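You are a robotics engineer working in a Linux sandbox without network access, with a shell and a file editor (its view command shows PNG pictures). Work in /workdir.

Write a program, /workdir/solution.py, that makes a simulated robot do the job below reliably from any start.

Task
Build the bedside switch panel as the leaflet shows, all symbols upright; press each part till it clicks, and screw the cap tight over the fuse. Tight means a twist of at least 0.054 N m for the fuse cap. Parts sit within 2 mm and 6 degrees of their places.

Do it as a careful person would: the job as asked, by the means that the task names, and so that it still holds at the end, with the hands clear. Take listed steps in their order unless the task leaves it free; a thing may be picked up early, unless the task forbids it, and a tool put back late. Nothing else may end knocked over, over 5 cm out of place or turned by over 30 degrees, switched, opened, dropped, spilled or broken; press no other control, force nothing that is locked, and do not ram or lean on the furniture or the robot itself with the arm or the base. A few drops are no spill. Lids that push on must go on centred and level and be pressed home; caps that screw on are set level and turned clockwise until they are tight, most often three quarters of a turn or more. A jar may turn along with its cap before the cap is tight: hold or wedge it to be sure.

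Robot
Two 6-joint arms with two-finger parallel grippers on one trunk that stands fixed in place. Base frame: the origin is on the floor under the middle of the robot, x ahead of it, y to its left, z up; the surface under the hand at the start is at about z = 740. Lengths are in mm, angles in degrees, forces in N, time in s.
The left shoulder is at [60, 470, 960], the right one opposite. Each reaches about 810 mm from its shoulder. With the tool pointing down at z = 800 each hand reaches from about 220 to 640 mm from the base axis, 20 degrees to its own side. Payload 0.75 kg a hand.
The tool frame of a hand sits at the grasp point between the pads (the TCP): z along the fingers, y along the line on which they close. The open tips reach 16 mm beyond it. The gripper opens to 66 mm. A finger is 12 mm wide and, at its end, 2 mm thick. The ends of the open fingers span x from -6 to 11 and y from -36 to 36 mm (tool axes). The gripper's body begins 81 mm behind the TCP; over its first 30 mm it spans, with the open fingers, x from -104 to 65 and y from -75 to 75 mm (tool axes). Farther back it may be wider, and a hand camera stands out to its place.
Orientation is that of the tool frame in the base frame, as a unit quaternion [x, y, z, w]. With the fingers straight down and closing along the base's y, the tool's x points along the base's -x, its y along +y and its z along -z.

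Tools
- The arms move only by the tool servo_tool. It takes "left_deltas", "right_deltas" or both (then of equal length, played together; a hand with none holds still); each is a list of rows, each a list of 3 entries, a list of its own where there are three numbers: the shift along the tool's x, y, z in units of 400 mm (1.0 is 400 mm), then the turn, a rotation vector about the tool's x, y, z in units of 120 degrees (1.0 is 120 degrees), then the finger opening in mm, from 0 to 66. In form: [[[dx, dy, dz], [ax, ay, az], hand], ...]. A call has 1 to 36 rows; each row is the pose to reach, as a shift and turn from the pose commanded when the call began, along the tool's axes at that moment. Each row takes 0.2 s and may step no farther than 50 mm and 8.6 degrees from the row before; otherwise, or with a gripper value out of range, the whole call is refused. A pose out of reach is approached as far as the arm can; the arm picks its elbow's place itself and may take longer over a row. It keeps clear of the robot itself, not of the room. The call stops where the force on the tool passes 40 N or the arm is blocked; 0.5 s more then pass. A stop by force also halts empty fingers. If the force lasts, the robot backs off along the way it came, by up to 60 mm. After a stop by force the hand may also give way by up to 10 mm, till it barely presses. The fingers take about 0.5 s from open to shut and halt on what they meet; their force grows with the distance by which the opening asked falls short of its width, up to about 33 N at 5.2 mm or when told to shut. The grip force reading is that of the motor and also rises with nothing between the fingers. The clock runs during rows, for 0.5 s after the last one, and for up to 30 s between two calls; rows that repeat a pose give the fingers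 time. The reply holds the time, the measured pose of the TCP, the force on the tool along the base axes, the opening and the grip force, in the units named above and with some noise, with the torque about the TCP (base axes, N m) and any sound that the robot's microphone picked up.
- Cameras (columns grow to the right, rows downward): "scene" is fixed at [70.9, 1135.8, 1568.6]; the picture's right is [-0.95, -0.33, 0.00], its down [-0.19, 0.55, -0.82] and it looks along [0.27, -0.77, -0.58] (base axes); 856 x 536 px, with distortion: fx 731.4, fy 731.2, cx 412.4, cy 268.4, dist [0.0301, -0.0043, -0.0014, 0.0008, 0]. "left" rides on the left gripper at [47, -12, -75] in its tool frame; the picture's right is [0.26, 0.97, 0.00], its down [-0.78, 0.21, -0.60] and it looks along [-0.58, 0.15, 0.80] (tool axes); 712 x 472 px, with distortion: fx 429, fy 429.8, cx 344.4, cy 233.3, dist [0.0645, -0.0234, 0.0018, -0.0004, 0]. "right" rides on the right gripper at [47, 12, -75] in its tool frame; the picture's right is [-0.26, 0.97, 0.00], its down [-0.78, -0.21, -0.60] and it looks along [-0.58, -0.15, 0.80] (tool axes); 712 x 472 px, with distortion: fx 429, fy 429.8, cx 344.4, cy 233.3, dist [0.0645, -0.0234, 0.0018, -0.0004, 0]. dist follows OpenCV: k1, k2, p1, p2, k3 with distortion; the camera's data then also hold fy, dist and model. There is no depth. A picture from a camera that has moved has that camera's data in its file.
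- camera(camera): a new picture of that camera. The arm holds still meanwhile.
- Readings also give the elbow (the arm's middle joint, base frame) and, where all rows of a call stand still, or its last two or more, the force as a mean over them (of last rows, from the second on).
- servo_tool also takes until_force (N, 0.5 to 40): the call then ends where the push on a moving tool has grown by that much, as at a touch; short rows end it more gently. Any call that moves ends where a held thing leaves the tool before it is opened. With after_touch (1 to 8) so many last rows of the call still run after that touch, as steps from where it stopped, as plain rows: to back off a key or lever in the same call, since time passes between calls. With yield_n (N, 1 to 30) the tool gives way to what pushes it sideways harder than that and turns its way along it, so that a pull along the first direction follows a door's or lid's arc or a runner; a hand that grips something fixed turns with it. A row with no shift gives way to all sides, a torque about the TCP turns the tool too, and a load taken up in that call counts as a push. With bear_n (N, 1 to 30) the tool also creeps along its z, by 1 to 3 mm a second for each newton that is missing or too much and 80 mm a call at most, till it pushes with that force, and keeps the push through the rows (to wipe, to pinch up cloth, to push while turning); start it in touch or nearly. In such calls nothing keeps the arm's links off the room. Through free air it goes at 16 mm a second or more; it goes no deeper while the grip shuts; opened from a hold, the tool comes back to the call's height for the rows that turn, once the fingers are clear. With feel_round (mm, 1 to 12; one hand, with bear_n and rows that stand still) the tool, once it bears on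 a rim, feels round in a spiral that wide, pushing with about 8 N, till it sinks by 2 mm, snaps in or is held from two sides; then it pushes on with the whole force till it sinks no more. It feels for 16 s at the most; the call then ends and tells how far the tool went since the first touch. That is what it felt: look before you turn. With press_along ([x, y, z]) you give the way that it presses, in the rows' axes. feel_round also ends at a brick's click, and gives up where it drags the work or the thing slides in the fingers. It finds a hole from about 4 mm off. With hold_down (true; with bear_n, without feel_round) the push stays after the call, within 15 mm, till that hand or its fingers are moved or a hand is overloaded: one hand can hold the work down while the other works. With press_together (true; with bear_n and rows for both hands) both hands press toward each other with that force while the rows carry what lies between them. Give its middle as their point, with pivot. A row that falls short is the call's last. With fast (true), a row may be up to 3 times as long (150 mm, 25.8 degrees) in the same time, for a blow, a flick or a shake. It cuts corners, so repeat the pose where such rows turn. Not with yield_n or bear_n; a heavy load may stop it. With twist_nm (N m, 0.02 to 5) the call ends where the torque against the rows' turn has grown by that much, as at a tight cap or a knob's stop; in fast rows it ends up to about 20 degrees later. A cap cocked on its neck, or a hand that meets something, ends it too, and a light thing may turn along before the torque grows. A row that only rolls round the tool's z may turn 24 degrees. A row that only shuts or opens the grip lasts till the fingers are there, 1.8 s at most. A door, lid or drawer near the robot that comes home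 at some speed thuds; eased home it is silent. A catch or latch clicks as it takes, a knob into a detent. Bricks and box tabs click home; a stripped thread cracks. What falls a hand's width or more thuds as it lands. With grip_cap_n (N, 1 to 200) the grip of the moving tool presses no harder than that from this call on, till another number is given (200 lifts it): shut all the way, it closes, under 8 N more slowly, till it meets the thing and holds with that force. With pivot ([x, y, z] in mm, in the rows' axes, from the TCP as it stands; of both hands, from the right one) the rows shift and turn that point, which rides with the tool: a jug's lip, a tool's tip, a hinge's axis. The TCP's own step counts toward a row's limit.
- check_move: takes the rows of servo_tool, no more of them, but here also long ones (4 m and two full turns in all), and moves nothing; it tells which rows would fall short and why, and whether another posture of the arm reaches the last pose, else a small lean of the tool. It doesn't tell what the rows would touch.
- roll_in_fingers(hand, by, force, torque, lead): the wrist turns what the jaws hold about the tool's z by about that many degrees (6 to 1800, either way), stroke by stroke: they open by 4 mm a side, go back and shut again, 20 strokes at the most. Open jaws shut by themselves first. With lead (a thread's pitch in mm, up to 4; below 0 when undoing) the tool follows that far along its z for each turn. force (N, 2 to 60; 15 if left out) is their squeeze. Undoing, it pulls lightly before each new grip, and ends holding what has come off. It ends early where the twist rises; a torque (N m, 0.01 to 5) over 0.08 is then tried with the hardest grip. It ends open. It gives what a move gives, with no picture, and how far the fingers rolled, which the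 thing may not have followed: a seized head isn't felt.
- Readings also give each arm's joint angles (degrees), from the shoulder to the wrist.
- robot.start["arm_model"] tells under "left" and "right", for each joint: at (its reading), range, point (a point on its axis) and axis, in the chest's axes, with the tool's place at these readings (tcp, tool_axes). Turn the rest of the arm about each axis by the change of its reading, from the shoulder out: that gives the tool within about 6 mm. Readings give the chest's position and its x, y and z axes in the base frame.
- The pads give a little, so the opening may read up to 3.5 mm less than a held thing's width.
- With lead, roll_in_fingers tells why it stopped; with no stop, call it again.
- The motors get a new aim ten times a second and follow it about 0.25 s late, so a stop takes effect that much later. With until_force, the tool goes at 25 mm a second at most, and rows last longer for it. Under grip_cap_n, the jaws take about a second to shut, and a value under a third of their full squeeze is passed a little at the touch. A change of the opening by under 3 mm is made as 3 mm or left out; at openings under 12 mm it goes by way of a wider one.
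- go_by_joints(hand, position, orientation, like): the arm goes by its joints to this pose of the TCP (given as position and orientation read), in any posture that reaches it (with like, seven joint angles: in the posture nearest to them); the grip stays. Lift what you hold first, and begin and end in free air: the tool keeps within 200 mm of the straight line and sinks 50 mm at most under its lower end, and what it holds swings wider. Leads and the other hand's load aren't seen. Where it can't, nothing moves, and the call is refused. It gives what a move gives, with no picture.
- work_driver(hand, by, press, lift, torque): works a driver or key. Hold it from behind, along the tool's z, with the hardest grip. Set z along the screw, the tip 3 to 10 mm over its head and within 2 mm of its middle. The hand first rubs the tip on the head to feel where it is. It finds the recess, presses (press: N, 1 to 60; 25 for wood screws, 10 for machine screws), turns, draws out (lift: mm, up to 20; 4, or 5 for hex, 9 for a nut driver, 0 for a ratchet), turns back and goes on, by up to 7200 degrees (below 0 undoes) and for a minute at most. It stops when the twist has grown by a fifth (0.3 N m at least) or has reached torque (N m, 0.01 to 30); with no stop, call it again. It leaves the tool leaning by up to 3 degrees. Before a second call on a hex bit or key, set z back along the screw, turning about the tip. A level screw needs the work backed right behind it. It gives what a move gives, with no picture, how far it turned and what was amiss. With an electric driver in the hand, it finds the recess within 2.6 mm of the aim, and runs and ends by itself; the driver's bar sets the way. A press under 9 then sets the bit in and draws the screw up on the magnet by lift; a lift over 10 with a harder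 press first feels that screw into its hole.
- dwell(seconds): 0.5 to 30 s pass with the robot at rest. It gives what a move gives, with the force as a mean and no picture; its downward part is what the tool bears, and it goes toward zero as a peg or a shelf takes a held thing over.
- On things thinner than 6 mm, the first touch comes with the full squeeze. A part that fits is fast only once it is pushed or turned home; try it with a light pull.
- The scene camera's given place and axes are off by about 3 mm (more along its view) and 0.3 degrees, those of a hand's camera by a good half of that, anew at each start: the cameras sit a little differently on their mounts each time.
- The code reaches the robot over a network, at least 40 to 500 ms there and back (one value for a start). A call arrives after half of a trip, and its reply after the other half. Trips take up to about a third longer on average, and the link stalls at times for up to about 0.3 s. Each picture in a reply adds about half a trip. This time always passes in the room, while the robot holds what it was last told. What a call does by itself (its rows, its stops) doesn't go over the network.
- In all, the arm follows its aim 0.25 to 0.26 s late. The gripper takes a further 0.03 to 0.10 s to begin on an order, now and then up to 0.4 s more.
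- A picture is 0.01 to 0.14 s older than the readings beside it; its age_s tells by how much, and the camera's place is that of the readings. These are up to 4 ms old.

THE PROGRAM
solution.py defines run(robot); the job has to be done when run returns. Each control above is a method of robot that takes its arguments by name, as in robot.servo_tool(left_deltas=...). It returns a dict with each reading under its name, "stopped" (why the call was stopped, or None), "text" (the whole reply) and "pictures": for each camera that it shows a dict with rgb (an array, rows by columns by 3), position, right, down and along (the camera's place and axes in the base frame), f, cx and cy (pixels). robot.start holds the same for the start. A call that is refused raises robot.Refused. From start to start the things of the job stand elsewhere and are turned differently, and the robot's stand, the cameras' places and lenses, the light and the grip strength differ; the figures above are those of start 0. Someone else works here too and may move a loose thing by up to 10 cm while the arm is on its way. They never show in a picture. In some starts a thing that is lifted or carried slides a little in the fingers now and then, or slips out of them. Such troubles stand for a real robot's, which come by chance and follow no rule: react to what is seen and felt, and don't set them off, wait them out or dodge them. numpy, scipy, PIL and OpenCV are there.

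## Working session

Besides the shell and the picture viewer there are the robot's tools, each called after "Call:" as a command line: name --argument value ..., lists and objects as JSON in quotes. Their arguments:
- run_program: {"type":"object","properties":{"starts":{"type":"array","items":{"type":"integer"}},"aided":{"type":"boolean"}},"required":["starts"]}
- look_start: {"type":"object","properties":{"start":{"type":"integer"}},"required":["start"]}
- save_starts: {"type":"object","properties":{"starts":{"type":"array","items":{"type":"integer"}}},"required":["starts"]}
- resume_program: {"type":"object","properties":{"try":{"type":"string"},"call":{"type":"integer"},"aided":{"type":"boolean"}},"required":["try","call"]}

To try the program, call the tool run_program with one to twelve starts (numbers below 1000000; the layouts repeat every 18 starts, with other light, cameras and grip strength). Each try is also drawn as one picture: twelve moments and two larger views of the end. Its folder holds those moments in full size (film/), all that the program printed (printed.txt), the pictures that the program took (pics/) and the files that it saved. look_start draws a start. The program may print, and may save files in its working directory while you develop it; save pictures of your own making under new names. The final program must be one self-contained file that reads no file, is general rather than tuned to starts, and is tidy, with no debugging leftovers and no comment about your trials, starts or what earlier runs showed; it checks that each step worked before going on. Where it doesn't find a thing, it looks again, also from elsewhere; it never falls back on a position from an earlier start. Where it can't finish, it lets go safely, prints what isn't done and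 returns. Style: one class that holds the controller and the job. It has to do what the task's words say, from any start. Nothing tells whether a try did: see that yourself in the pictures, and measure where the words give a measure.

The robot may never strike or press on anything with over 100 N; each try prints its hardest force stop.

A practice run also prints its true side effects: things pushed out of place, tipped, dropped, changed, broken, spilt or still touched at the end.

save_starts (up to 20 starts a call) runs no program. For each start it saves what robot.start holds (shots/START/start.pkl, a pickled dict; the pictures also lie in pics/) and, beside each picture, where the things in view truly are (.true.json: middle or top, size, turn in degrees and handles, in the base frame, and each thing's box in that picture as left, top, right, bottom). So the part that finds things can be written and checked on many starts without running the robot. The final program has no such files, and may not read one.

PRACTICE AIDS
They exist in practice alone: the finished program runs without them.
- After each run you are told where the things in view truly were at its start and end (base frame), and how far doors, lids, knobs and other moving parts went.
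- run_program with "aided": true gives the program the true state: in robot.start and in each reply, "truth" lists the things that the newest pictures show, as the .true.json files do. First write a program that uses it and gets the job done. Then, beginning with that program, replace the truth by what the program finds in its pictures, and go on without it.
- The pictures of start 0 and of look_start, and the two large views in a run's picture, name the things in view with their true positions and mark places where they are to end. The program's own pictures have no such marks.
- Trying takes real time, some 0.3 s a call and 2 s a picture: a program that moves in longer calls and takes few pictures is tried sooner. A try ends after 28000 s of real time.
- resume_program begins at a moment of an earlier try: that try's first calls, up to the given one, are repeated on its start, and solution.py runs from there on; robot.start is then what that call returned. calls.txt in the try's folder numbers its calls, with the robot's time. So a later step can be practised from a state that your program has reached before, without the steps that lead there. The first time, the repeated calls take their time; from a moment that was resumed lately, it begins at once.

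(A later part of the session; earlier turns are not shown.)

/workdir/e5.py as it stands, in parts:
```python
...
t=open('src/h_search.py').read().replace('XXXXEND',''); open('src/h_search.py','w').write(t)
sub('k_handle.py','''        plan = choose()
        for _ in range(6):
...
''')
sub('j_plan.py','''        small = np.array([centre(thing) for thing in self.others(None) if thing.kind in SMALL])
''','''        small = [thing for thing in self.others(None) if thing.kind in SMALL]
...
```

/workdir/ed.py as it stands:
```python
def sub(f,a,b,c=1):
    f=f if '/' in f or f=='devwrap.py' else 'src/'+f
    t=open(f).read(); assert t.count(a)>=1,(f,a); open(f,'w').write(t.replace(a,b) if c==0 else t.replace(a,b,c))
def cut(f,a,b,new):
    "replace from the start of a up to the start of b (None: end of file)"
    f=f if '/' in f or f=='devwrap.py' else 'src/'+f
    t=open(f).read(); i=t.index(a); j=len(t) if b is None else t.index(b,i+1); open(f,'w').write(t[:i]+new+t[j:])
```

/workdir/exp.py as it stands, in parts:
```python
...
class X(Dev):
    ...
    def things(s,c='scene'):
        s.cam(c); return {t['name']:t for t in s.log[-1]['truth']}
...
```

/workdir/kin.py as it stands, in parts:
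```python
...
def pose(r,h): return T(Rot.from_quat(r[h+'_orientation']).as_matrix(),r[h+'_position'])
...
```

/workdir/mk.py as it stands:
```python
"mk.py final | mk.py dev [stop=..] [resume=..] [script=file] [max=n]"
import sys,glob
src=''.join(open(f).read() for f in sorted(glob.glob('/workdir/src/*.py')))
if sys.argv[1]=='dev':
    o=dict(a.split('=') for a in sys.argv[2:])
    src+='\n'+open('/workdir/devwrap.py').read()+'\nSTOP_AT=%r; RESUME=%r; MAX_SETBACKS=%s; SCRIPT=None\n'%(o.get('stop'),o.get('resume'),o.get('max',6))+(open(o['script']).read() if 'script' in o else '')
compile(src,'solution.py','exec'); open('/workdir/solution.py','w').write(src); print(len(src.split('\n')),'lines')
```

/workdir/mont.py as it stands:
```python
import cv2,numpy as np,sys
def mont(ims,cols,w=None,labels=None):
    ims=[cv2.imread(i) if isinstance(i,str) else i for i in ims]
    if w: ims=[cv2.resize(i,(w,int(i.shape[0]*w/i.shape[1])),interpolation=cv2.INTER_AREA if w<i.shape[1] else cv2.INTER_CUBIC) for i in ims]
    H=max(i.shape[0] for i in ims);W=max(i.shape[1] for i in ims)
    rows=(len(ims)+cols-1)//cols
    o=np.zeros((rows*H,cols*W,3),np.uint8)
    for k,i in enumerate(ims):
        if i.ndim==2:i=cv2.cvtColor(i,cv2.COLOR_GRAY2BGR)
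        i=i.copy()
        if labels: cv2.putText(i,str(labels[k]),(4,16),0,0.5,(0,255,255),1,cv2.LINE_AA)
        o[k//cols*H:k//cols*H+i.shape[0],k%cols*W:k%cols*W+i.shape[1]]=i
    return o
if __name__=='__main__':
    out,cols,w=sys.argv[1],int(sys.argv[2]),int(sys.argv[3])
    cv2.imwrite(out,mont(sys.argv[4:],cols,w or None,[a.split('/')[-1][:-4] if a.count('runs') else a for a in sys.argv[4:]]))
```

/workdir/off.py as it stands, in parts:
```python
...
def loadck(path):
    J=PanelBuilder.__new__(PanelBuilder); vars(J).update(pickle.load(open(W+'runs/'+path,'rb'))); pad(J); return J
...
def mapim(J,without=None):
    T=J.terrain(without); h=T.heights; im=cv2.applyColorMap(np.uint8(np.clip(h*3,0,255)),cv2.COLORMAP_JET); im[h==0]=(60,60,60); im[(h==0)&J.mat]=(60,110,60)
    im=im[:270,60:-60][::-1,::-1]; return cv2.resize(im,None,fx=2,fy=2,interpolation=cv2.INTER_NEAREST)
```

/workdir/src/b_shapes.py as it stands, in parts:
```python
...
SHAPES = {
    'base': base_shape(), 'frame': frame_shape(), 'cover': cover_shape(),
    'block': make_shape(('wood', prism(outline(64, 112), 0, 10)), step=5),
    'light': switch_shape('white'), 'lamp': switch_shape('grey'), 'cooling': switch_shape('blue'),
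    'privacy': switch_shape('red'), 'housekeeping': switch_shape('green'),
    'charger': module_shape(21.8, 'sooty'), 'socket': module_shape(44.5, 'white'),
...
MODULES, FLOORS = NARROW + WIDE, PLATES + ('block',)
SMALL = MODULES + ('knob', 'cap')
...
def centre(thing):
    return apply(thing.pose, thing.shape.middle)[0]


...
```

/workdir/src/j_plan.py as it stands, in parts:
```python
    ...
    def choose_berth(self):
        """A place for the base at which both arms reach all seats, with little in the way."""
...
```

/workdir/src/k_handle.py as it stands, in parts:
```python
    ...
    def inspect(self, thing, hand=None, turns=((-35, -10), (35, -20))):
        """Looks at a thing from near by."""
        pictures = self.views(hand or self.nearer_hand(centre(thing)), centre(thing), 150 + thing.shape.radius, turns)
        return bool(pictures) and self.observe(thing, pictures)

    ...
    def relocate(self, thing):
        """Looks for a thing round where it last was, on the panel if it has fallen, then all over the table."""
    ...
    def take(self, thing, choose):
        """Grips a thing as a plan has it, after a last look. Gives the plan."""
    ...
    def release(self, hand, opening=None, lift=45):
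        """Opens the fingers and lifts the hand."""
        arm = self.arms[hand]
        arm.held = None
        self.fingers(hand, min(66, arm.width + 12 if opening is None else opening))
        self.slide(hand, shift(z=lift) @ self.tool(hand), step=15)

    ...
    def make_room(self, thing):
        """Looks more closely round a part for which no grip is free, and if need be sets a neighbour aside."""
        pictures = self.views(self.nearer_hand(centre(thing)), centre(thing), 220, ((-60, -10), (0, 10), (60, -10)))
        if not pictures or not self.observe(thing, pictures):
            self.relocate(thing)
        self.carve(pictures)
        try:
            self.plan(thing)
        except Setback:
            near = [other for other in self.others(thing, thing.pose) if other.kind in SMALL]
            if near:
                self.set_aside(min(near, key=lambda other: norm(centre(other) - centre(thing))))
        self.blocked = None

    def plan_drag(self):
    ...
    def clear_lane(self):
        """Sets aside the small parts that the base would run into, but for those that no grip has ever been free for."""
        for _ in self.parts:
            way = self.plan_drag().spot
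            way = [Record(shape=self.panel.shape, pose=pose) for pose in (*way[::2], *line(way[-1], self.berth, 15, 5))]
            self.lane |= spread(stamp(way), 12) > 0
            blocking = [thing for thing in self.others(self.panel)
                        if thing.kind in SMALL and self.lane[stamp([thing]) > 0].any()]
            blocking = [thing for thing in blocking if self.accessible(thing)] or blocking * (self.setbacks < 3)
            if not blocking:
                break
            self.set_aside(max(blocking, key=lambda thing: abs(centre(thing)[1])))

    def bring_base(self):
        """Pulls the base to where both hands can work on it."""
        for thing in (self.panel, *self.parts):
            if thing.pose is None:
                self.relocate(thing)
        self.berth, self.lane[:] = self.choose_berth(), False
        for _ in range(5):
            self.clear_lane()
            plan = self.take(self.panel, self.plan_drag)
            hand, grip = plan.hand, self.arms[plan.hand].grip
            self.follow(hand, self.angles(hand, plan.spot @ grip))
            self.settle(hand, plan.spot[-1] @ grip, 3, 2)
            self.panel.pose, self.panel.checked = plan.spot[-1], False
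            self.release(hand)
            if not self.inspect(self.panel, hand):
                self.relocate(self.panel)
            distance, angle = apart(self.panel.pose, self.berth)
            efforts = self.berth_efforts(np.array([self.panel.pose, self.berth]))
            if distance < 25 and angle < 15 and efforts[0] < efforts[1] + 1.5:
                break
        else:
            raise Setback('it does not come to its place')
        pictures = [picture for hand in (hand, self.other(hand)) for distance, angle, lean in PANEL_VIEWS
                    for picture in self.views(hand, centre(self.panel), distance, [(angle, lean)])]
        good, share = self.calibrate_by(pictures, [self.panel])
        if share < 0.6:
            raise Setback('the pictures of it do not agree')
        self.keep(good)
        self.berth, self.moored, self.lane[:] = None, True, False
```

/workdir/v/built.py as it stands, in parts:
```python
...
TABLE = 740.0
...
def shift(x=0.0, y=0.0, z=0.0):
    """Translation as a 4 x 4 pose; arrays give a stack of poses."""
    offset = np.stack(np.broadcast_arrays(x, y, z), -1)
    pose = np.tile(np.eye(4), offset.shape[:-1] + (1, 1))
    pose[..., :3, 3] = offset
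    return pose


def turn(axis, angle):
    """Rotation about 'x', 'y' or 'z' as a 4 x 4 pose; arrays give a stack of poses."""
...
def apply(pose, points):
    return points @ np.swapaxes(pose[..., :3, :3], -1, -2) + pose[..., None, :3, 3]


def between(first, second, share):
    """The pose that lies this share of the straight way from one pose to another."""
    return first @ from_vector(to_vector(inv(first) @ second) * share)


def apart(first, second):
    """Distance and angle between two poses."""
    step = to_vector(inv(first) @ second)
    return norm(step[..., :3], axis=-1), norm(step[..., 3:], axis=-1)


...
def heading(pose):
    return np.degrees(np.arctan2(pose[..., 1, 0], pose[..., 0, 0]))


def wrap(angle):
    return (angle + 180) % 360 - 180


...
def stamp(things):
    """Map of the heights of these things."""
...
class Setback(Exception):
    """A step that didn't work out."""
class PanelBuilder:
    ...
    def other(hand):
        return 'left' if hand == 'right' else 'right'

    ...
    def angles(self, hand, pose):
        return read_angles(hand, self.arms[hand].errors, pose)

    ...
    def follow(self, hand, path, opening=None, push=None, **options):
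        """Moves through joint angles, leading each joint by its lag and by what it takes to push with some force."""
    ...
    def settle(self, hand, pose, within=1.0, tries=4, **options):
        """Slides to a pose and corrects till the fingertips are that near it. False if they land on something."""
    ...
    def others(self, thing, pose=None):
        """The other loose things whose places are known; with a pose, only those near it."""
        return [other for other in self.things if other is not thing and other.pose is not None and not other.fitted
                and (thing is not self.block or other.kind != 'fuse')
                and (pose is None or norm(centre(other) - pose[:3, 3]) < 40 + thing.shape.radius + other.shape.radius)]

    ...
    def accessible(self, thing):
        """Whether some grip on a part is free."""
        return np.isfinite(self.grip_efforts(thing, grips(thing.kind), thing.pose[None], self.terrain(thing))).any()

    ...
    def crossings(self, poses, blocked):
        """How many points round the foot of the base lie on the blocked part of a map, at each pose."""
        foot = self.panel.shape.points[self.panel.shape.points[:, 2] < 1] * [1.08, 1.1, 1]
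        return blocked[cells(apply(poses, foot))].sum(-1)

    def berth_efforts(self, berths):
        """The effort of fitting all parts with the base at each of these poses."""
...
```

```bash
cd /workdir && cat off.py devwrap.py sm.py lg.sh; cat src/i_map.py src/d_0init.py
```

```text
"offline helpers"
import sys,pickle,time,glob,json
import numpy as np
W='/workdir/'
def build(extra=''):
    fs=sorted(glob.glob(W+'src/*.py')); out=''
    for f in fs:
        t=open(f).read()
        if t.startswith('    #') and 'class PanelBuilder' not in out: out+='\nclass PanelBuilder:\n'
        out+=t
    return out
exec(compile(build(),'built','exec'))
open(W+'v/built.py','w').write(build())
np.set_printoptions(suppress=True,linewidth=200,precision=2)
from mont import mont
NAME={'switch panel base':'base','grid frame':'frame','cover plate':'cover','fuse block':'block','light switch':'light','lamp switch':'lamp','cooling switch':'cooling','privacy switch':'privacy','housekeeping switch':'housekeeping','charger module':'charger','socket module':'socket','fuse holder':'holder','fan regulator':'regulator','regulator knob':'knob','fuse cap':'cap','fuse':'fuse'}
def pose_of(t):
    k=NAME[t['name']]; c=SHAPES[k].corners
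    R=turn('z',t['yaw'])@turn('y',-t['tilt'])
    return shift(*t['centre'])@R@shift(z=-t['size'][2]/2) if t['tilt']>10 else shift(*t['centre'][:2],t['foot_top_z'][0])@R
def true_things(i):
    import truth as T
    ts=T.truth(i%18)
    for f in glob.glob(W+'runs/011_start%d/log.pkl'%(i%18)):
        for e in pickle.load(open(f,'rb')):
            for t in e['truth']:
                if not any(o['name']==t['name'] and norm(np.subtract(o['centre'],t['centre']))<15 for o in ts): ts.append(t)
    return [Record(kind=NAME[t['name']],pose=pose_of(t),t=t) for t in ts if t['name'] in NAME]
def draw(J,p,things,cam=None,s=1):
    cam=J.camera(p) if cam is None else cam
    im=cv2.resize(np.clip(p.rgb[...,::-1],0,255).astype(np.uint8),None,fx=s,fy=s,interpolation=cv2.INTER_CUBIC).copy()
    for t in things:
        i=J.seen_edges(p,cam,t,t.pose,[])
        for u in project(p,cam,apply(t.pose,t.shape.points[i])): cv2.circle(im,tuple(np.round(((u+.5)*s-.5)*16).astype(int)),10,(255,0,255),-1,cv2.LINE_AA,4)
    c,_=cv2.findContours(cv2.resize(p.mask,None,fx=s,fy=s).astype(np.uint8),cv2.RETR_LIST,cv2.CHAIN_APPROX_SIMPLE); cv2.drawContours(im,c,-1,(0,255,255))
    return im
def survey(i,run='011'):
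    start=pickle.load(open(W+f'shots/{i}/start.pkl','rb')); J=PanelBuilder(Record(start=start)); ps=[]
    for e in pickle.load(open(W+f'runs/{run}_start{i}/log.pkl','rb')):
        J.note(e['r']); ps.append(J.develop(e['h'],dict(e['pic'],rgb=cv2.imread(W+f'runs/{run}_start{i}/'+e['file'])[...,::-1])))
    return J,ps,start
COL={'mat':(60,110,60),'dark':(90,40,90),'black':(40,40,40),'slate':(200,140,110),'grey':(170,170,170),'steel':(200,200,120),'white':(255,255,255),'gold':(0,140,200),'wood':(130,180,230),'brown':(30,60,130),'red':(0,0,255),'yellow':(0,255,255),'green':(0,255,0),'blue':(255,0,0)}
def classes(p):
    L=np.array([likeness(p.tone,c) for c in COL]); k=L.argmax(0); m=L.max(0)[...,None]
    return np.uint8((np.array(list(COL.values()))[k]*m+(1-m)*[255,0,255])*p.mask[...,None])

def loadck(path):
    J=PanelBuilder.__new__(PanelBuilder); vars(J).update(pickle.load(open(W+'runs/'+path,'rb'))); pad(J); return J
def pad(J):
    for a in J.arms.values():
        if len(a.errors)==16: a.errors=np.insert(a.errors,10,[0,0])
def loadpic(run,n,J=None,own=True):
    """picture n of a run; with own, J's arms/things are set as at that time"""
    e=pickle.load(open(W+f'runs/{run}/d/{n:04d}.pkl','rb'))
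    if J is None: J=PanelBuilder.__new__(PanelBuilder); own=True
    if own:
        J.things=[Record(shape=SHAPES[t.kind],**vars(t)) for t in e['things']]; J.panel,J.block,*J.parts=J.things
        J.arms=e['arms']; pad(J)
        for a in J.arms.values(): a.held=J.things[a.held] if isinstance(a.held,int) and not isinstance(a.held,bool) else None
    else: J.arms[e['hand']].width=e['arms'][e['hand']].width
    p=J.develop(e['hand'],dict(e['shot'],rgb=cv2.imread(W+f'runs/{run}/d/{n:04d}.png')[...,::-1])); p.n=n; p.truth=e['truth']
    return J,p
def picnums(run): return sorted(int(f[-8:-4]) for f in glob.glob(W+f'runs/{run}/d/*.png'))
def rebuild(J):
    """panel shape with the fitted parts"""
    for t in J.parts:
        if t.fitted: J.join(t,t.seat)
    for h,a in J.arms.items():
        if a.held is not None: a.held.pose=J.tool(h)@inv(a.grip)
def drawfit(J,p,t,pose,others=(),s=2,im=None,col=(255,0,255)):
    cam=J.camera(p)
    if im is None: im=cv2.resize(np.clip(p.rgb[...,::-1],0,255).astype(np.uint8),None,fx=s,fy=s,interpolation=cv2.INTER_CUBIC).copy()
    i=J.seen_edges(p,cam,t,pose,others)
    for u in project(p,cam,apply(pose,t.shape.points[i])): cv2.circle(im,tuple(np.round(((u+.5)*s-.5)*16).astype(int)),20,col,-1,cv2.LINE_AA,4)
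    return im
def mapim(J,without=None):
    T=J.terrain(without); h=T.heights; im=cv2.applyColorMap(np.uint8(np.clip(h*3,0,255)),cv2.COLORMAP_JET); im[h==0]=(60,60,60); im[(h==0)&J.mat]=(60,110,60)
    im=im[:270,60:-60][::-1,::-1]; return cv2.resize(im,None,fx=2,fy=2,interpolation=cv2.INTER_NEAREST)
"development wrapper: logging, truth comparison, checkpoints"
import sys,os,pickle,time,copy,traceback
sys.path.insert(0,'/workdir')
np.set_printoptions(suppress=True,linewidth=220,formatter={'float':'{:.1f}'.format})
NAME={'switch panel base':'base','grid frame':'frame','cover plate':'cover','fuse block':'block','light switch':'light','lamp switch':'lamp','cooling switch':'cooling','privacy switch':'privacy','housekeeping switch':'housekeeping','charger module':'charger','socket module':'socket','fuse holder':'holder','fan regulator':'regulator','regulator knob':'knob','fuse cap':'cap','fuse':'fuse'}
SLIDES=4
class Stop(Exception): pass
class Spy:
    def __init__(s,robot): s.r=robot; s.start=robot.start; s.n=0; s.truth=None; s.wait=0; s.Refused=robot.Refused
    def __getattr__(s,name):
        def call(**k):
            s.n+=1; t=time.time(); r=getattr(s.r,name)(**k); s.wait+=time.time()-t
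            if name=='camera': s.truth=r.get('truth'); s.shot=r['pictures'][k['camera']]
            if r.get('stopped'): LOG('   STOPPED',r['stopped'][:150])
            for l in r['text'].split('\n'):
                if l.startswith('heard') or 'out of reach' in l: LOG('   ',l[:160])
            return r
        return call
FLOG=open('log.txt','w')
def LOG(*a): print('#%d'%SPY.n,*a,file=FLOG,flush=True)
def tp(p): return '%s y%.1f t%.1f'%(p[:3,3]-[0,0,740],heading(p) if abs(p[2,2])>.5 else np.degrees(np.arctan2(-p[1,2],-p[0,2])),np.degrees(np.arccos(np.clip(p[2,2],-1,1)))) if p is not None else None
def small(t): return Record(**{k:v for k,v in vars(t).items() if k!='shape'})
class Dev(PanelBuilder):
    def save(s,tag):
        if getattr(s,'saved',None)==SPY.n and tag!='end': return
        s.saved=SPY.n
        pickle.dump({k:v for k,v in vars(s).items() if k not in('robot',)},open('ck_%d.pkl'%SPY.n,'wb')); LOG('====',tag,'real %.0f sim %.0f'%(time.time()-T0,s.reply['time_s']))
    def snap(s,hand):
        p=super().snap(hand); p.n=SPY.n; sh=SPY.shot
        os.makedirs('d',exist_ok=True); cv2.imwrite('d/%04d.png'%SPY.n,sh['rgb'][...,::-1])
        pickle.dump(dict(hand=hand,shot={k:v for k,v in sh.items() if k!='rgb'},arms=copy.deepcopy({h:Record(**{k:(v if k!='held' else v and [t is v for t in s.things].index(True)) for k,v in vars(a).items()}) for h,a in s.arms.items()}),things=[small(t) for t in s.things],truth=SPY.truth),open('d/%04d.pkl'%SPY.n,'wb'))
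        return p
    def tr(s,t):
        if not SPY.truth or t.pose is None: return ''
        l=[x for x in SPY.truth if x['name'] in NAME]
        if not l: return ''
        x=min(l,key=lambda x:norm(x['centre']-centre(t))+10*(NAME[x['name']]!=t.kind)); return '| true %s d=%s y%d t%d z%s'%(NAME[x['name']],centre(t)-x['centre'],x['yaw'],x['tilt'],x['foot_top_z'][0])
    def fit_near(s,*a,**k):
        f=super().fit_near(*a,**k); s.fits=getattr(s,'fits',[])+[f]; return f
    def plan_drag(s):
        p=super().plan_drag(); LOG('  drag',p.hand,p.grip[:3,3],'->',tp(p.spot[-1])); return p
    def fit(s,*a,**k):
        s.lastfit=f=super().fit(*a,**k); return f
    def calibrate_by(s,pictures,things,rough=False):
        r=super().calibrate_by(pictures,things,rough); LOG('calibrate',len(r[0]),'share %.2f'%r[1],[tp(t.pose) for t in things]); return r
    def find(s,t,pictures,region,odd=False):
        r=super().find(t,pictures,region,odd); LOG('  find',t.kind,r,tp(t.pose)); return r
    def observe(s,t,pictures):
        b=t.pose; s.fits=[]; r=super().observe(t,pictures); s.lastfit=max(s.fits,key=lambda f:f.share) if s.fits else s.lastfit; LOG('  observe',t.kind,r,'%.2f/%d'%(s.lastfit.share,s.lastfit.count),tp(t.pose),'known' if t.known else '','moved %.1f %.1f'%apart(b,t.pose) if t.pose is not None else '',s.tr(t)); return r
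    def plan(s,t,aside=False):
        t0=time.time(); p=super().plan(t,aside); LOG('  plan',t.kind,p.hand,'lean %.0f'%np.degrees(np.arccos(np.clip(-(t.pose@p.grip)[2,2],-1,1))),'q',s.angles(p.hand,t.pose@p.grip).round(),'->',tp(p.spot),'%.1fs'%(time.time()-t0)); return p
    def choose_berth(s):
        b=super().choose_berth(); LOG('berth',tp(b)); return b
    def check_hold(s,hand):
        a=s.arms[hand]; g=a.grip; p=super().check_hold(hand); LOG('  hold',a.held.kind,'w',a.width,'%.2f/%d'%(s.lastfit.share,s.lastfit.count),to_vector(inv(g)@a.grip),s.tr(a.held)); return p
    def see_panel(s,picture,part):
        b=s.panel.pose
        try: return super().see_panel(picture,part)
        finally: LOG('  aim','%.2f/%d'%(s.lastfit.share,s.lastfit.count),'panel moved',to_vector(inv(b)@s.lastfit.pose))
    def find_aloft(s,t,hand,guess):
        t0=time.time(); r=super().find_aloft(t,hand,guess); LOG('  aloft',t.kind,bool(r),'%.2f/%d'%(s.lastfit.share,s.lastfit.count),'off',to_vector(inv(s.panel.pose@t.seat)@t.pose) if r else '',s.tr(t)); return r
    def fingers(s,hand,*a,**k):
        r=super().fingers(hand,*a,**k)
        if SLIDES>4: LOG('    fingers',r)
        return r
    def wiggle(s,hand,pose,down,across):
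        r=super().wiggle(hand,pose,down,across); LOG('    wiggle',across,'miss',s.miss(hand,pose),'F',s.arms[hand].force); return r
    def press_on(s,hand,point,*a):
        r=super().press_on(hand,point,*a); LOG('   press_on',point,'gap %.1f'%r,s.snaps,s.pops); return r
    def turn_cap(s,hand,*a):
        s.save('turn cap'); s.tw=[]; r=super().turn_cap(hand,*a); LOG('   turned',r,' '.join('%d'%round(100*x) for x in s.tw)); s.tw=None; return r
    def take_cap_anew(s,hand,way):
        w=s.arms[hand].width; tw,s.tw=getattr(s,'tw',None),None; r=super().take_cap_anew(hand,way); s.tw=tw
        LOG('   regrip w %.1f -> %.1f q6 %.0f'%(w,s.arms[hand].width,s.arms[hand].q[5]),s.tr(s.part('cap'))); return r
    def follow(s,hand,*a,**k):
        r=super().follow(hand,*a,**k)
        if getattr(s,'tw',None) is not None: s.tw.append(s.arms[hand].twist)
        return r
    def check_fuse(s,hand):
        try: super().check_fuse(hand)
        finally: LOG('  check fuse',s.tr(s.part('fuse')))
    def insert(s,t,hand):
        s.save('insert '+t.kind); return super().insert(t,hand)
    def retire(s):
        if all(t.fitted for t in s.parts):
            s.views('right',centre(s.panel),260,[(0,-10)]); LOG('FINAL',verdict(SPY.truth))
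        super().retire()
    def slide(s,hand,pose,*a,**k):
        r=super().slide(hand,pose,*a,**k); arm=s.arms[hand]
        if k.get('step',25)<=SLIDES: LOG('    slide push',norm(k.get('push',0)),'miss',((s.tool(hand)-pose)@[0,0,TIP,1])[:3],'F',arm.force,'w',arm.width)
        return r
    def attempt(s,what,step,*a,**k):
        s.save(what)
        if what==STOP_AT: raise Stop()
        return super().attempt(what,step,*a,**k)
    def take(s,t,choose):
        s.save('take '+t.kind); return super().take(t,choose)
    def report(s,what,setback):
        LOG('!! SETBACK',traceback.format_exc().split('\n')[-2]); s.nset=getattr(s,'nset',0)+1; print(what,setback)
        if isinstance(setback,Stop): raise setback
        if not isinstance(setback,Setback): LOG(traceback.format_exc()[-900:])
        if s.nset>MAX_SETBACKS: raise Stop()
def verdict(truth):
    if not truth: return ''
    b=[x for x in truth if x['name']=='switch panel base']
    if not b: return 'no base'
    P=shift(*b[0]['centre'][:2],TABLE)@turn('z',b[0]['yaw']); out=[]
    for k,seat in LEAFLET:
        c=apply(P@seat,SHAPES[k].middle)[0]; l=[x for x in truth if NAME.get(x['name'])==k]
        if not l: out.append(k+' unseen'); continue
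        x=min(l,key=lambda x:norm(x['centre']-c)); d=x['centre']-c; dy=wrap(x['yaw']-b[0]['yaw'])
        if norm(d[:2])>2.5 or abs(d[2])>1.3 or x['tilt']>3 or (k not in ROUND+('cover',) and abs(dy)>4): out.append('%s %s %d'%(k,d,dy))
    return out
def refresh(J):
    seats={id(t):s for t,(k,s) in zip(J.parts,LEAFLET)}
    for t in J.things[1:]: t.shape=SHAPES[t.kind]; t.seat=seats.get(id(t))
def run(robot):
    global SPY,T0
    SPY=Spy(robot); T0=time.time()
    if RESUME:
        J=Dev.__new__(Dev); vars(J).update(pickle.load(open('/workdir/runs/'+RESUME,'rb'))); J.robot=SPY; SPY.n=int(RESUME.split('_')[-1][:-4]); J.brim=getattr(J,'brim',250); [vars(a).setdefault('barred',[]) for a in J.arms.values()]; J.pops=getattr(J,'pops',0); J.snaps=getattr(J,'snaps',sum(p.fitted and p.kind not in('fuse','cap') for p in J.parts)); J.blocked=getattr(J,'blocked',None); J.setbacks=J.nset=0; [setattr(a,'errors',np.insert(a.errors,10,[0,0])) for a in J.arms.values() if len(a.errors)==16]; refresh(J); J.carve([])
    else: J=Dev(SPY)
    try:
        if SCRIPT: SCRIPT(J)
        else: J.run()
    except Stop: print('stopped')
    except Exception: LOG('CRASH',traceback.format_exc()[-1500:]); print('CRASH')
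    finally:
        import resource; J.save('end'); LOG('cpu %.0f rss %d'%(time.process_time(),resource.getrusage(0).ru_maxrss/1000)); J.save('end')
"sm.py run...: one-line story of each run"
import sys,re,glob
for pat in sys.argv[1:]:
  for d in sorted(glob.glob('/workdir/runs/'+pat+'*')):
    out=[]; last=None; L=open(d+'/log.txt').read().split('\n'); takes=0; F=0
    for i,l in enumerate(L):
        m=re.match(r'#(\d+) +(.*)',l)
        if not m: continue
        n,t=m.groups()
        if t.startswith('==== take'): out.append('+')
        elif t.startswith('===='): out.append(' %s@%s'%(t.split()[1][:5],n))
        elif t.startswith('heard'):
            f=re.search(r'F \[\S+ \S+ (\S+)\] w (\S+)',L[i+1]); out.append('(%s%s)'%(t[7:].replace('snap',''),'%.0f%s'%(float(f[1]),'p'*(float(f[2])<1)) if f else ''))
        elif t.startswith('STOPPED'): out.append('[STOP@%s]'%n)
        elif t.startswith('!!'): out.append('[!%s@%s]'%(t.split('Setback:')[-1].strip()[:28],n))
        elif t.startswith('CRASH'): out.append('[CRASH@%s]'%n)
        elif t.startswith('observe') and ' False ' in t: out.append('[gone %s@%s]'%(t.split()[1][:5],n))
        elif t.startswith('drag'): pass
    print(d.split('/')[-1]+':',''.join(out),re.findall(r'real \d+ sim \d+',L[-2])[:1])
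#!/bin/bash
# lg.sh run [from] [to] [pattern]
awk -F'[# ]' -v a=${2:-0} -v b=${3:-99999} '!/^#/ || ($2>=a && $2<=b)' runs/$1/log.txt | grep -v "  find" | grep -E "${4:-.}" | cut -c1-${W:-150}
    # ------------------------------------------------------------ free room and reach

    def find_brim(self, pictures):
        """Where, on the left, the green mat gives way to the pale table beside it."""
        xs = np.arange(*AREA[:2], 10)
        mat = np.max([self.flatten(p, p.likes('mat') * p.mask, xs, MAP_Y, 0) > 0.3 for p in pictures], 0)
        return MAP_Y[mat.mean(0) > 0.3].max() - 25

    def carve(self, pictures):
        """Lowers the bound on the height of unknown things wherever a picture sees past it to the table."""
        known = self.others(None)
        for picture in pictures:
            mat = np.maximum(picture.likes('mat') > 0.3, cv2.dilate(self.covered(picture, known), np.ones((9, 9))))
            mat = cv2.morphologyEx(np.float32(mat), cv2.MORPH_CLOSE, np.ones((5, 5))) * picture.mask
            table = cv2.morphologyEx(np.maximum(mat, picture.likes('white') > 0.2), cv2.MORPH_CLOSE, np.ones((15, 15)))
            self.mat |= self.flatten(picture, mat, MAP_X, MAP_Y, 0) > 0.5
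            for height in range(0, 80, 8):
                free = self.flatten(picture, mat, MAP_X, MAP_Y, height) > 0.5
                free |= (self.flatten(picture, table * picture.mask, MAP_X, MAP_Y, height) > 0.5) & (MAP_Y > self.brim)
                free &= (MAP_Y < self.brim + 55) | (height > 45)  # what stands on the next table can look like table
                self.clutter[free] = np.minimum(self.clutter[free], height)
        self.clutter[:(self.mat.mean(1) > 0.3).argmax() + 4] = 0  # the table ends where the mat does

    def terrain(self, without=None):
        """Maps of how high things stand: as they are, and spread by a finger's and by a hand's margin."""
        leaflet = np.float32(np.clip(2.5 * (MAP_X - 750), 0, 300))[:, None]
        heights = np.maximum(np.maximum(self.clutter, leaflet), stamp(self.others(without)))
        return Record(heights=heights, near=spread(heights, 5), wide=spread(heights, 20))

    def room(self, hand, poses):
        """By about how many degrees the arm stays within its bounds at these poses; below zero where it can't."""
        q = self.angles(hand, poses)
        room = np.minimum(q - JOINT_RANGE[0], JOINT_RANGE[1] - q).min(-1)
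        for barred in self.arms[hand].barred:
            room = np.minimum(room, np.nan_to_num(abs(q - barred).max(-1), nan=99) - 7)
        return np.nan_to_num(np.minimum(room, (body_gap(hand, forward(hand, q)) - 14) / 1.5), nan=-99)

    def effort(self, hand, poses, openings=None, terrain=None, margin=0.0):
        """How awkward each tool pose is for an arm: inf if it is out of reach or, given a terrain, blocked."""
        lean = np.degrees(np.arccos(np.clip(-poses[..., 2, 2], -1, 1)))
        cost = np.where(lean < 50, (lean / 70) ** 2, np.inf)
        if terrain:
            for opening in np.unique(openings):
                some = np.isfinite(cost) & (openings == opening)
                body = lowest(poses[some], BODY_POINTS, terrain.wide) - margin
                tight, near = (lowest(poses[some], finger_points(opening), heights) - margin
                               for heights in (terrain.heights, terrain.near))
                cost[some] += np.where((body > 6) & (tight > 1), np.exp(-body.clip(0) / 12) + 0.6 * (near < 1), np.inf)
        some = np.isfinite(cost)
        room = np.minimum(self.room(hand, poses[some]), self.room(hand, shift(z=50) @ poses[some]) + 3)
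        cost[some] += np.where(room > 2, 1.5 * np.exp(-room.clip(0) / 9), np.inf)
        return cost


class PanelBuilder:
    """Controller and job."""

    def __init__(self, robot):
        self.robot, self.random = robot, np.random.default_rng(0)
        self.snaps = self.pops = 0  # how often a part was heard to click home and to spring loose
        self.arms = {hand: Record(errors=0 * ERROR_SPREAD, opening=66.0, held=None, parked=False, barred=[])
                     for hand in SIDE}
        self.note(robot.start)
        for hand, arm in self.arms.items():
            arm.mount = inv(arm.read) @ given_camera(robot.start['pictures'][hand])
            self.lose_aim(hand)
        self.panel, self.block = new_thing('base'), new_thing('block')
        self.parts = [new_thing(kind, seat) for kind, seat in LEAFLET]
        self.things = [self.panel, self.block, *self.parts]
        self.clutter = stamp([]) + 80  # how high unknown things may stand
        self.mat = stamp([]) > 0  # where things may be put down
        self.brim = np.inf  # the y from which on the table may be pale
        self.lane = stamp([]) > 0  # what has to stay free for the base to pass
        self.sightings = []  # of big parts, on which the arms are calibrated
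        self.moored = False  # whether the base has come to where it is worked on
        self.setbacks = 0  # in the present step; the more there were, the more its plans vary
        self.blocked = None  # a part for which no grip was free
        self.seen = None  # the panel's pose as the working arm last saw it, that arm's errors included
        self.berth = None  # where the panel is to go, till it is there

    def part(self, kind):
        return next(thing for thing in self.things if thing.kind == kind)
```

```bash
cd /workdir && cat > an22.py <<'E'
from off import *
J=loadck('062_start15/ck_67.pkl')
for t in J.things[1:]: t.shape=SHAPES[t.kind]
print('panel',J.panel.pose[:3,3],heading(J.panel.pose))
for t in J.things: print(t.kind,None if t.pose is None else centre(t).round(), t.kind in SMALL and t.pose is not None and J.accessible(t))
self=J
turned = wrap(-90 - heading(self.panel.pose)) * np.array([0, 0.5, 1])
berths = np.array([shift(x, y, TABLE) @ turn('z', heading(self.panel.pose) + angle) for x, y, angle in product(range(350, 460, 15), range(-60, 140, 15), turned)])
distance, angle = apart(self.panel.pose, berths)
c0 = self.berth_efforts(berths); cost=c0 + distance / 150 + angle / 40
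fixed = (self.clutter > 8) | ~self.mat | (stamp([t for t in self.others(None) if t.kind in FLOORS]) > 0)
small = [thing for thing in self.others(None) if thing.kind in SMALL]
places = np.array([centre(thing) for thing in small]).reshape(-1, 3)
bother = np.array([0.7 if self.accessible(thing) else 4.0 for thing in small])
out=[]
for index in np.nonzero(np.isfinite(cost))[0]:
    way = np.array([between(self.panel.pose, berths[index], share) for share in np.linspace(0.2, 1, 5)])
    swept = (abs(apply(inv(way), places)[..., :2]) < (140, 118)).all(-1).any(0)
    out.append((cost[index]+0.7 * self.crossings(way, fixed).sum() + bother[swept].sum(),berths[index][:2,3],heading(berths[index]),c0[index],self.crossings(way, fixed).sum(),[t.kind for t,s in zip(small,swept) if s]))
for o in sorted(out,key=lambda o:o[0])[:12]: print(o)
print([o for o in sorted(out,key=lambda o:o[0]) if 'knob' not in o[-1]][:3])
cv2.imwrite('v/m.png',mapim(J))
E
python3 an22.py; ls runs/062_start15 | head -30
```

```text
panel [572.47 146.69 740.  ] -87.70708661156303
base [572. 147. 766.] False
block [ 366. -205.  745.] False
frame [550. 381. 745.] False
light [ 361. -314.  751.] True
light [424. 197. 751.] True
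lamp [370. 299. 751.] True
cooling [ 356. -101.  751.] True
regulator [415.  15. 761.] True
socket [348. 220. 755.] True
charger [ 426. -102.  751.] True
privacy [335. 384. 751.] True
housekeeping [362. 118. 751.] True
holder [330. -35. 751.] True
cover [ 588. -124.  745.] False
fuse [ 410. -208.  757.] False
cap [543. -83. 749.] False
knob [555. -10. 748.] False
(np.float64(16.56301574188779), array([380.,  60.]), np.float64(-90.0), np.float64(7.598392018155869), np.int64(0), ['light', 'regulator', 'socket', 'housekeeping', 'holder', 'knob'])
(np.float64(17.075093887698753), array([380.,  75.]), np.float64(-90.0), np.float64(8.148496771725364), np.int64(0), ['light', 'regulator', 'socket', 'housekeeping', 'holder', 'knob'])
(np.float64(17.43842686268878), array([380., 120.]), np.float64(-90.0), np.float64(13.285665549087604), np.int64(0), ['light', 'regulator', 'socket', 'housekeeping'])
(np.float64(17.932332090369957), array([395.,  75.]), np.float64(-90.0), np.float64(9.098968671197898), np.int64(0), ['light', 'regulator', 'socket', 'housekeeping', 'holder', 'knob'])
(np.float64(17.98987533517737), array([395.,  75.]), np.float64(-88.85354330578151), np.float64(9.18517333336077), np.int64(0), ['light', 'regulator', 'socket', 'housekeeping', 'holder', 'knob'])
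(np.float64(18.01007865467277), array([380.,  90.]), np.float64(-90.0), np.float64(9.11509804518745), np.int64(0), ['light', 'regulator', 'socket', 'housekeeping', 'holder', 'knob'])
(np.float64(18.056191995241686), array([395.,  75.]), np.float64(-87.70708661156303), np.float64(9.280151410780551), np.int64(0), ['light', 'regulator', 'socket', 'housekeeping', 'holder', 'knob'])
(np.float64(18.590673201126677), array([395., 120.]), np.float64(-90.0), np.float64(14.536885419810725), np.int64(0), ['light', 'regulator', 'socket', 'housekeeping'])
(np.float64(18.713961586722977), array([395., 120.]), np.float64(-88.85354330578151), np.float64(14.688835222762489), np.int64(0), ['light', 'regulator', 'socket', 'housekeeping'])
(np.float64(18.857134328117656), array([395., 120.]), np.float64(-87.70708661156303), np.float64(14.860669381512627), np.int64(0), ['light', 'regulator', 'socket', 'housekeeping'])
(np.float64(19.158239285371568), array([380., 135.]), np.float64(-90.0), np.float64(15.015390442492375), np.int64(0), ['light', 'regulator', 'socket', 'housekeeping'])
(np.float64(19.323665581492648), array([410.,  75.]), np.float64(-88.85354330578151), np.float64(10.61109238995087), np.int64(0), ['light', 'regulator', 'socket', 'housekeeping', 'holder', 'knob'])
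[(np.float64(17.43842686268878), array([380., 120.]), np.float64(-90.0), np.float64(13.285665549087604), np.int64(0), ['light', 'regulator', 'socket', 'housekeeping']), (np.float64(18.590673201126677), array([395., 120.]), np.float64(-90.0), np.float64(14.536885419810725), np.int64(0), ['light', 'regulator', 'socket', 'housekeeping']), (np.float64(18.713961586722977), array([395., 120.]), np.float64(-88.85354330578151), np.float64(14.688835222762489), np.int64(0), ['light', 'regulator', 'socket', 'housekeeping'])]
calls.txt
ck_0.pkl
ck_106.pkl
ck_122.pkl
ck_135.pkl
ck_141.pkl
ck_147.pkl
ck_153.pkl
ck_159.pkl
ck_165.pkl
ck_171.pkl
ck_179.pkl
ck_67.pkl
ck_81.pkl
ck_94.pkl
d
film
film.png
log.txt
pics
printed.txt
solution.py
```

View /workdir/v/m.png

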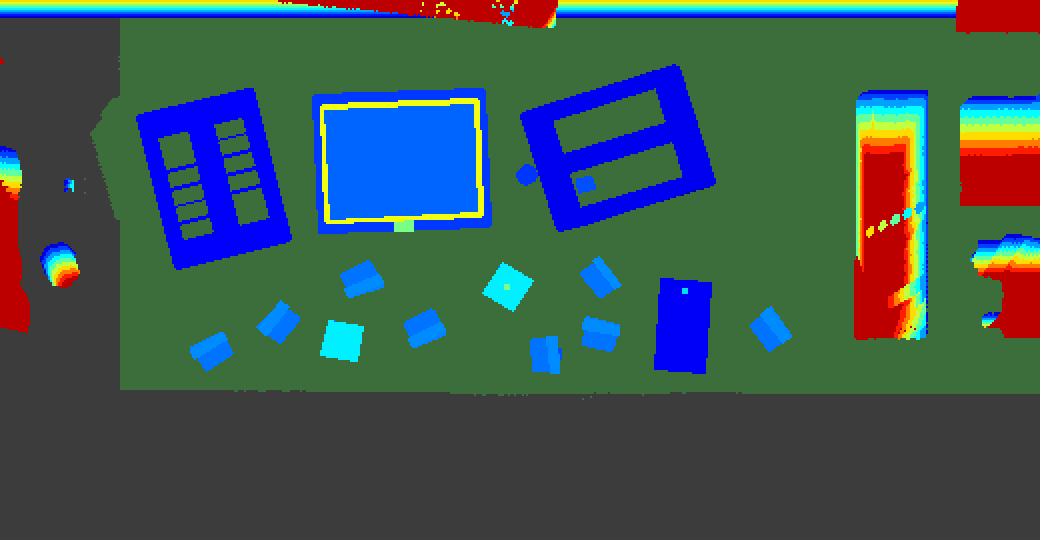

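```bash
cd /workdir && cat ed.py && cat > e6.py <<'E'
from ed import *
sub('j_plan.py',"0.7 if self.accessible(thing) else 4.0","0.7 if self.accessible(thing) else 8.0")
cut('k_handle.py',"        self.berth, self.lane[:] = self.choose_berth(), False\n","        pictures = [picture for hand in (hand, self.other(hand))",
'''        hand = 'right'
        for _ in range(7):
            self.berth, self.lane[:] = self.choose_berth(), False
            if np.subtract(*self.berth_efforts(np.array([self.panel.pose, self.berth]))) < 1.5:
                break
            self.clear_lane()
            plan = self.take(self.panel, self.plan_drag)
            hand, grip = plan.hand, self.arms[plan.hand].grip
            self.follow(hand, self.angles(hand, plan.spot @ grip))
            self.settle(hand, plan.spot[-1] @ grip, 3, 2)
            self.panel.pose, self.panel.checked = plan.spot[-1], False
            self.release(hand)
            if not self.inspect(self.panel, hand):
                self.relocate(self.panel)
        else:
            raise Setback('it does not come to its place')
''')
sub('k_handle.py','''"""Sets aside the small parts that the base would run into, but for those that no grip has ever been free for."""''','''"""Sets aside the small parts that the base would run into. In the end it may nudge one that can't be taken."""''')
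sub('k_handle.py',"""key=lambda other: norm(centre(other) - centre(thing))))
        self.blocked = None
""","""key=lambda other: norm(centre(other) - centre(thing))))
""")
E
cp -r src src_bak_063 && python3 e6.py && sed -n '/def bring_base/,$p' src/k_handle.py; grep -n "blocked" src/*.py
```

```text
def sub(f,a,b,c=1):
    f=f if '/' in f or f=='devwrap.py' else 'src/'+f
    t=open(f).read(); assert t.count(a)>=1,(f,a); open(f,'w').write(t.replace(a,b) if c==0 else t.replace(a,b,c))
def cut(f,a,b,new):
    "replace from the start of a up to the start of b (None: end of file)"
    f=f if '/' in f or f=='devwrap.py' else 'src/'+f
    t=open(f).read(); i=t.index(a); j=len(t) if b is None else t.index(b,i+1); open(f,'w').write(t[:i]+new+t[j:])
    def bring_base(self):
        """Pulls the base to where both hands can work on it."""
        for thing in (self.panel, *self.parts):
            if thing.pose is None:
                self.relocate(thing)
        hand = 'right'
        for _ in range(7):
            self.berth, self.lane[:] = self.choose_berth(), False
            if np.subtract(*self.berth_efforts(np.array([self.panel.pose, self.berth]))) < 1.5:
                break
            self.clear_lane()
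            plan = self.take(self.panel, self.plan_drag)
            hand, grip = plan.hand, self.arms[plan.hand].grip
            self.follow(hand, self.angles(hand, plan.spot @ grip))
            self.settle(hand, plan.spot[-1] @ grip, 3, 2)
            self.panel.pose, self.panel.checked = plan.spot[-1], False
            self.release(hand)
            if not self.inspect(self.panel, hand):
                self.relocate(self.panel)
        else:
            raise Setback('it does not come to its place')
        pictures = [picture for hand in (hand, self.other(hand)) for distance, angle, lean in PANEL_VIEWS
                    for picture in self.views(hand, centre(self.panel), distance, [(angle, lean)])]
        good, share = self.calibrate_by(pictures, [self.panel])
        if share < 0.6:
            raise Setback('the pictures of it do not agree')
        self.keep(good)
        self.berth, self.moored, self.lane[:] = None, True, False

src/d_0init.py:24:        self.blocked = None  # a part for which no grip was free
src/i_map.py:39:        """How awkward each tool pose is for an arm: inf if it is out of reach or, given a terrain, blocked."""
src/j_plan.py:35:        blocked = (terrain.heights > 0) | ~self.mat | self.lane
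src/j_plan.py:36:        gaps = ndimage.distance_transform_edt(~blocked) * 2.5
src/j_plan.py:73:            self.blocked = thing
src/j_plan.py:79:    def crossings(self, poses, blocked):
src/j_plan.py:80:        """How many points round the foot of the base lie on the blocked part of a map, at each pose."""
src/j_plan.py:82:        return blocked[cells(apply(poses, foot))].sum(-1)
src/l_job.py:340:        thing, self.blocked = self.blocked, None
```

```bash
cd /workdir && python3 - <<'E'
from ed import *
sub('k_handle.py',"""key=lambda other: norm(centre(other) - centre(thing))))
""","""key=lambda other: norm(centre(other) - centre(thing))))
        self.blocked = None
""")
E
python3 mk.py dev max=10
```

```text
2059 lines
```

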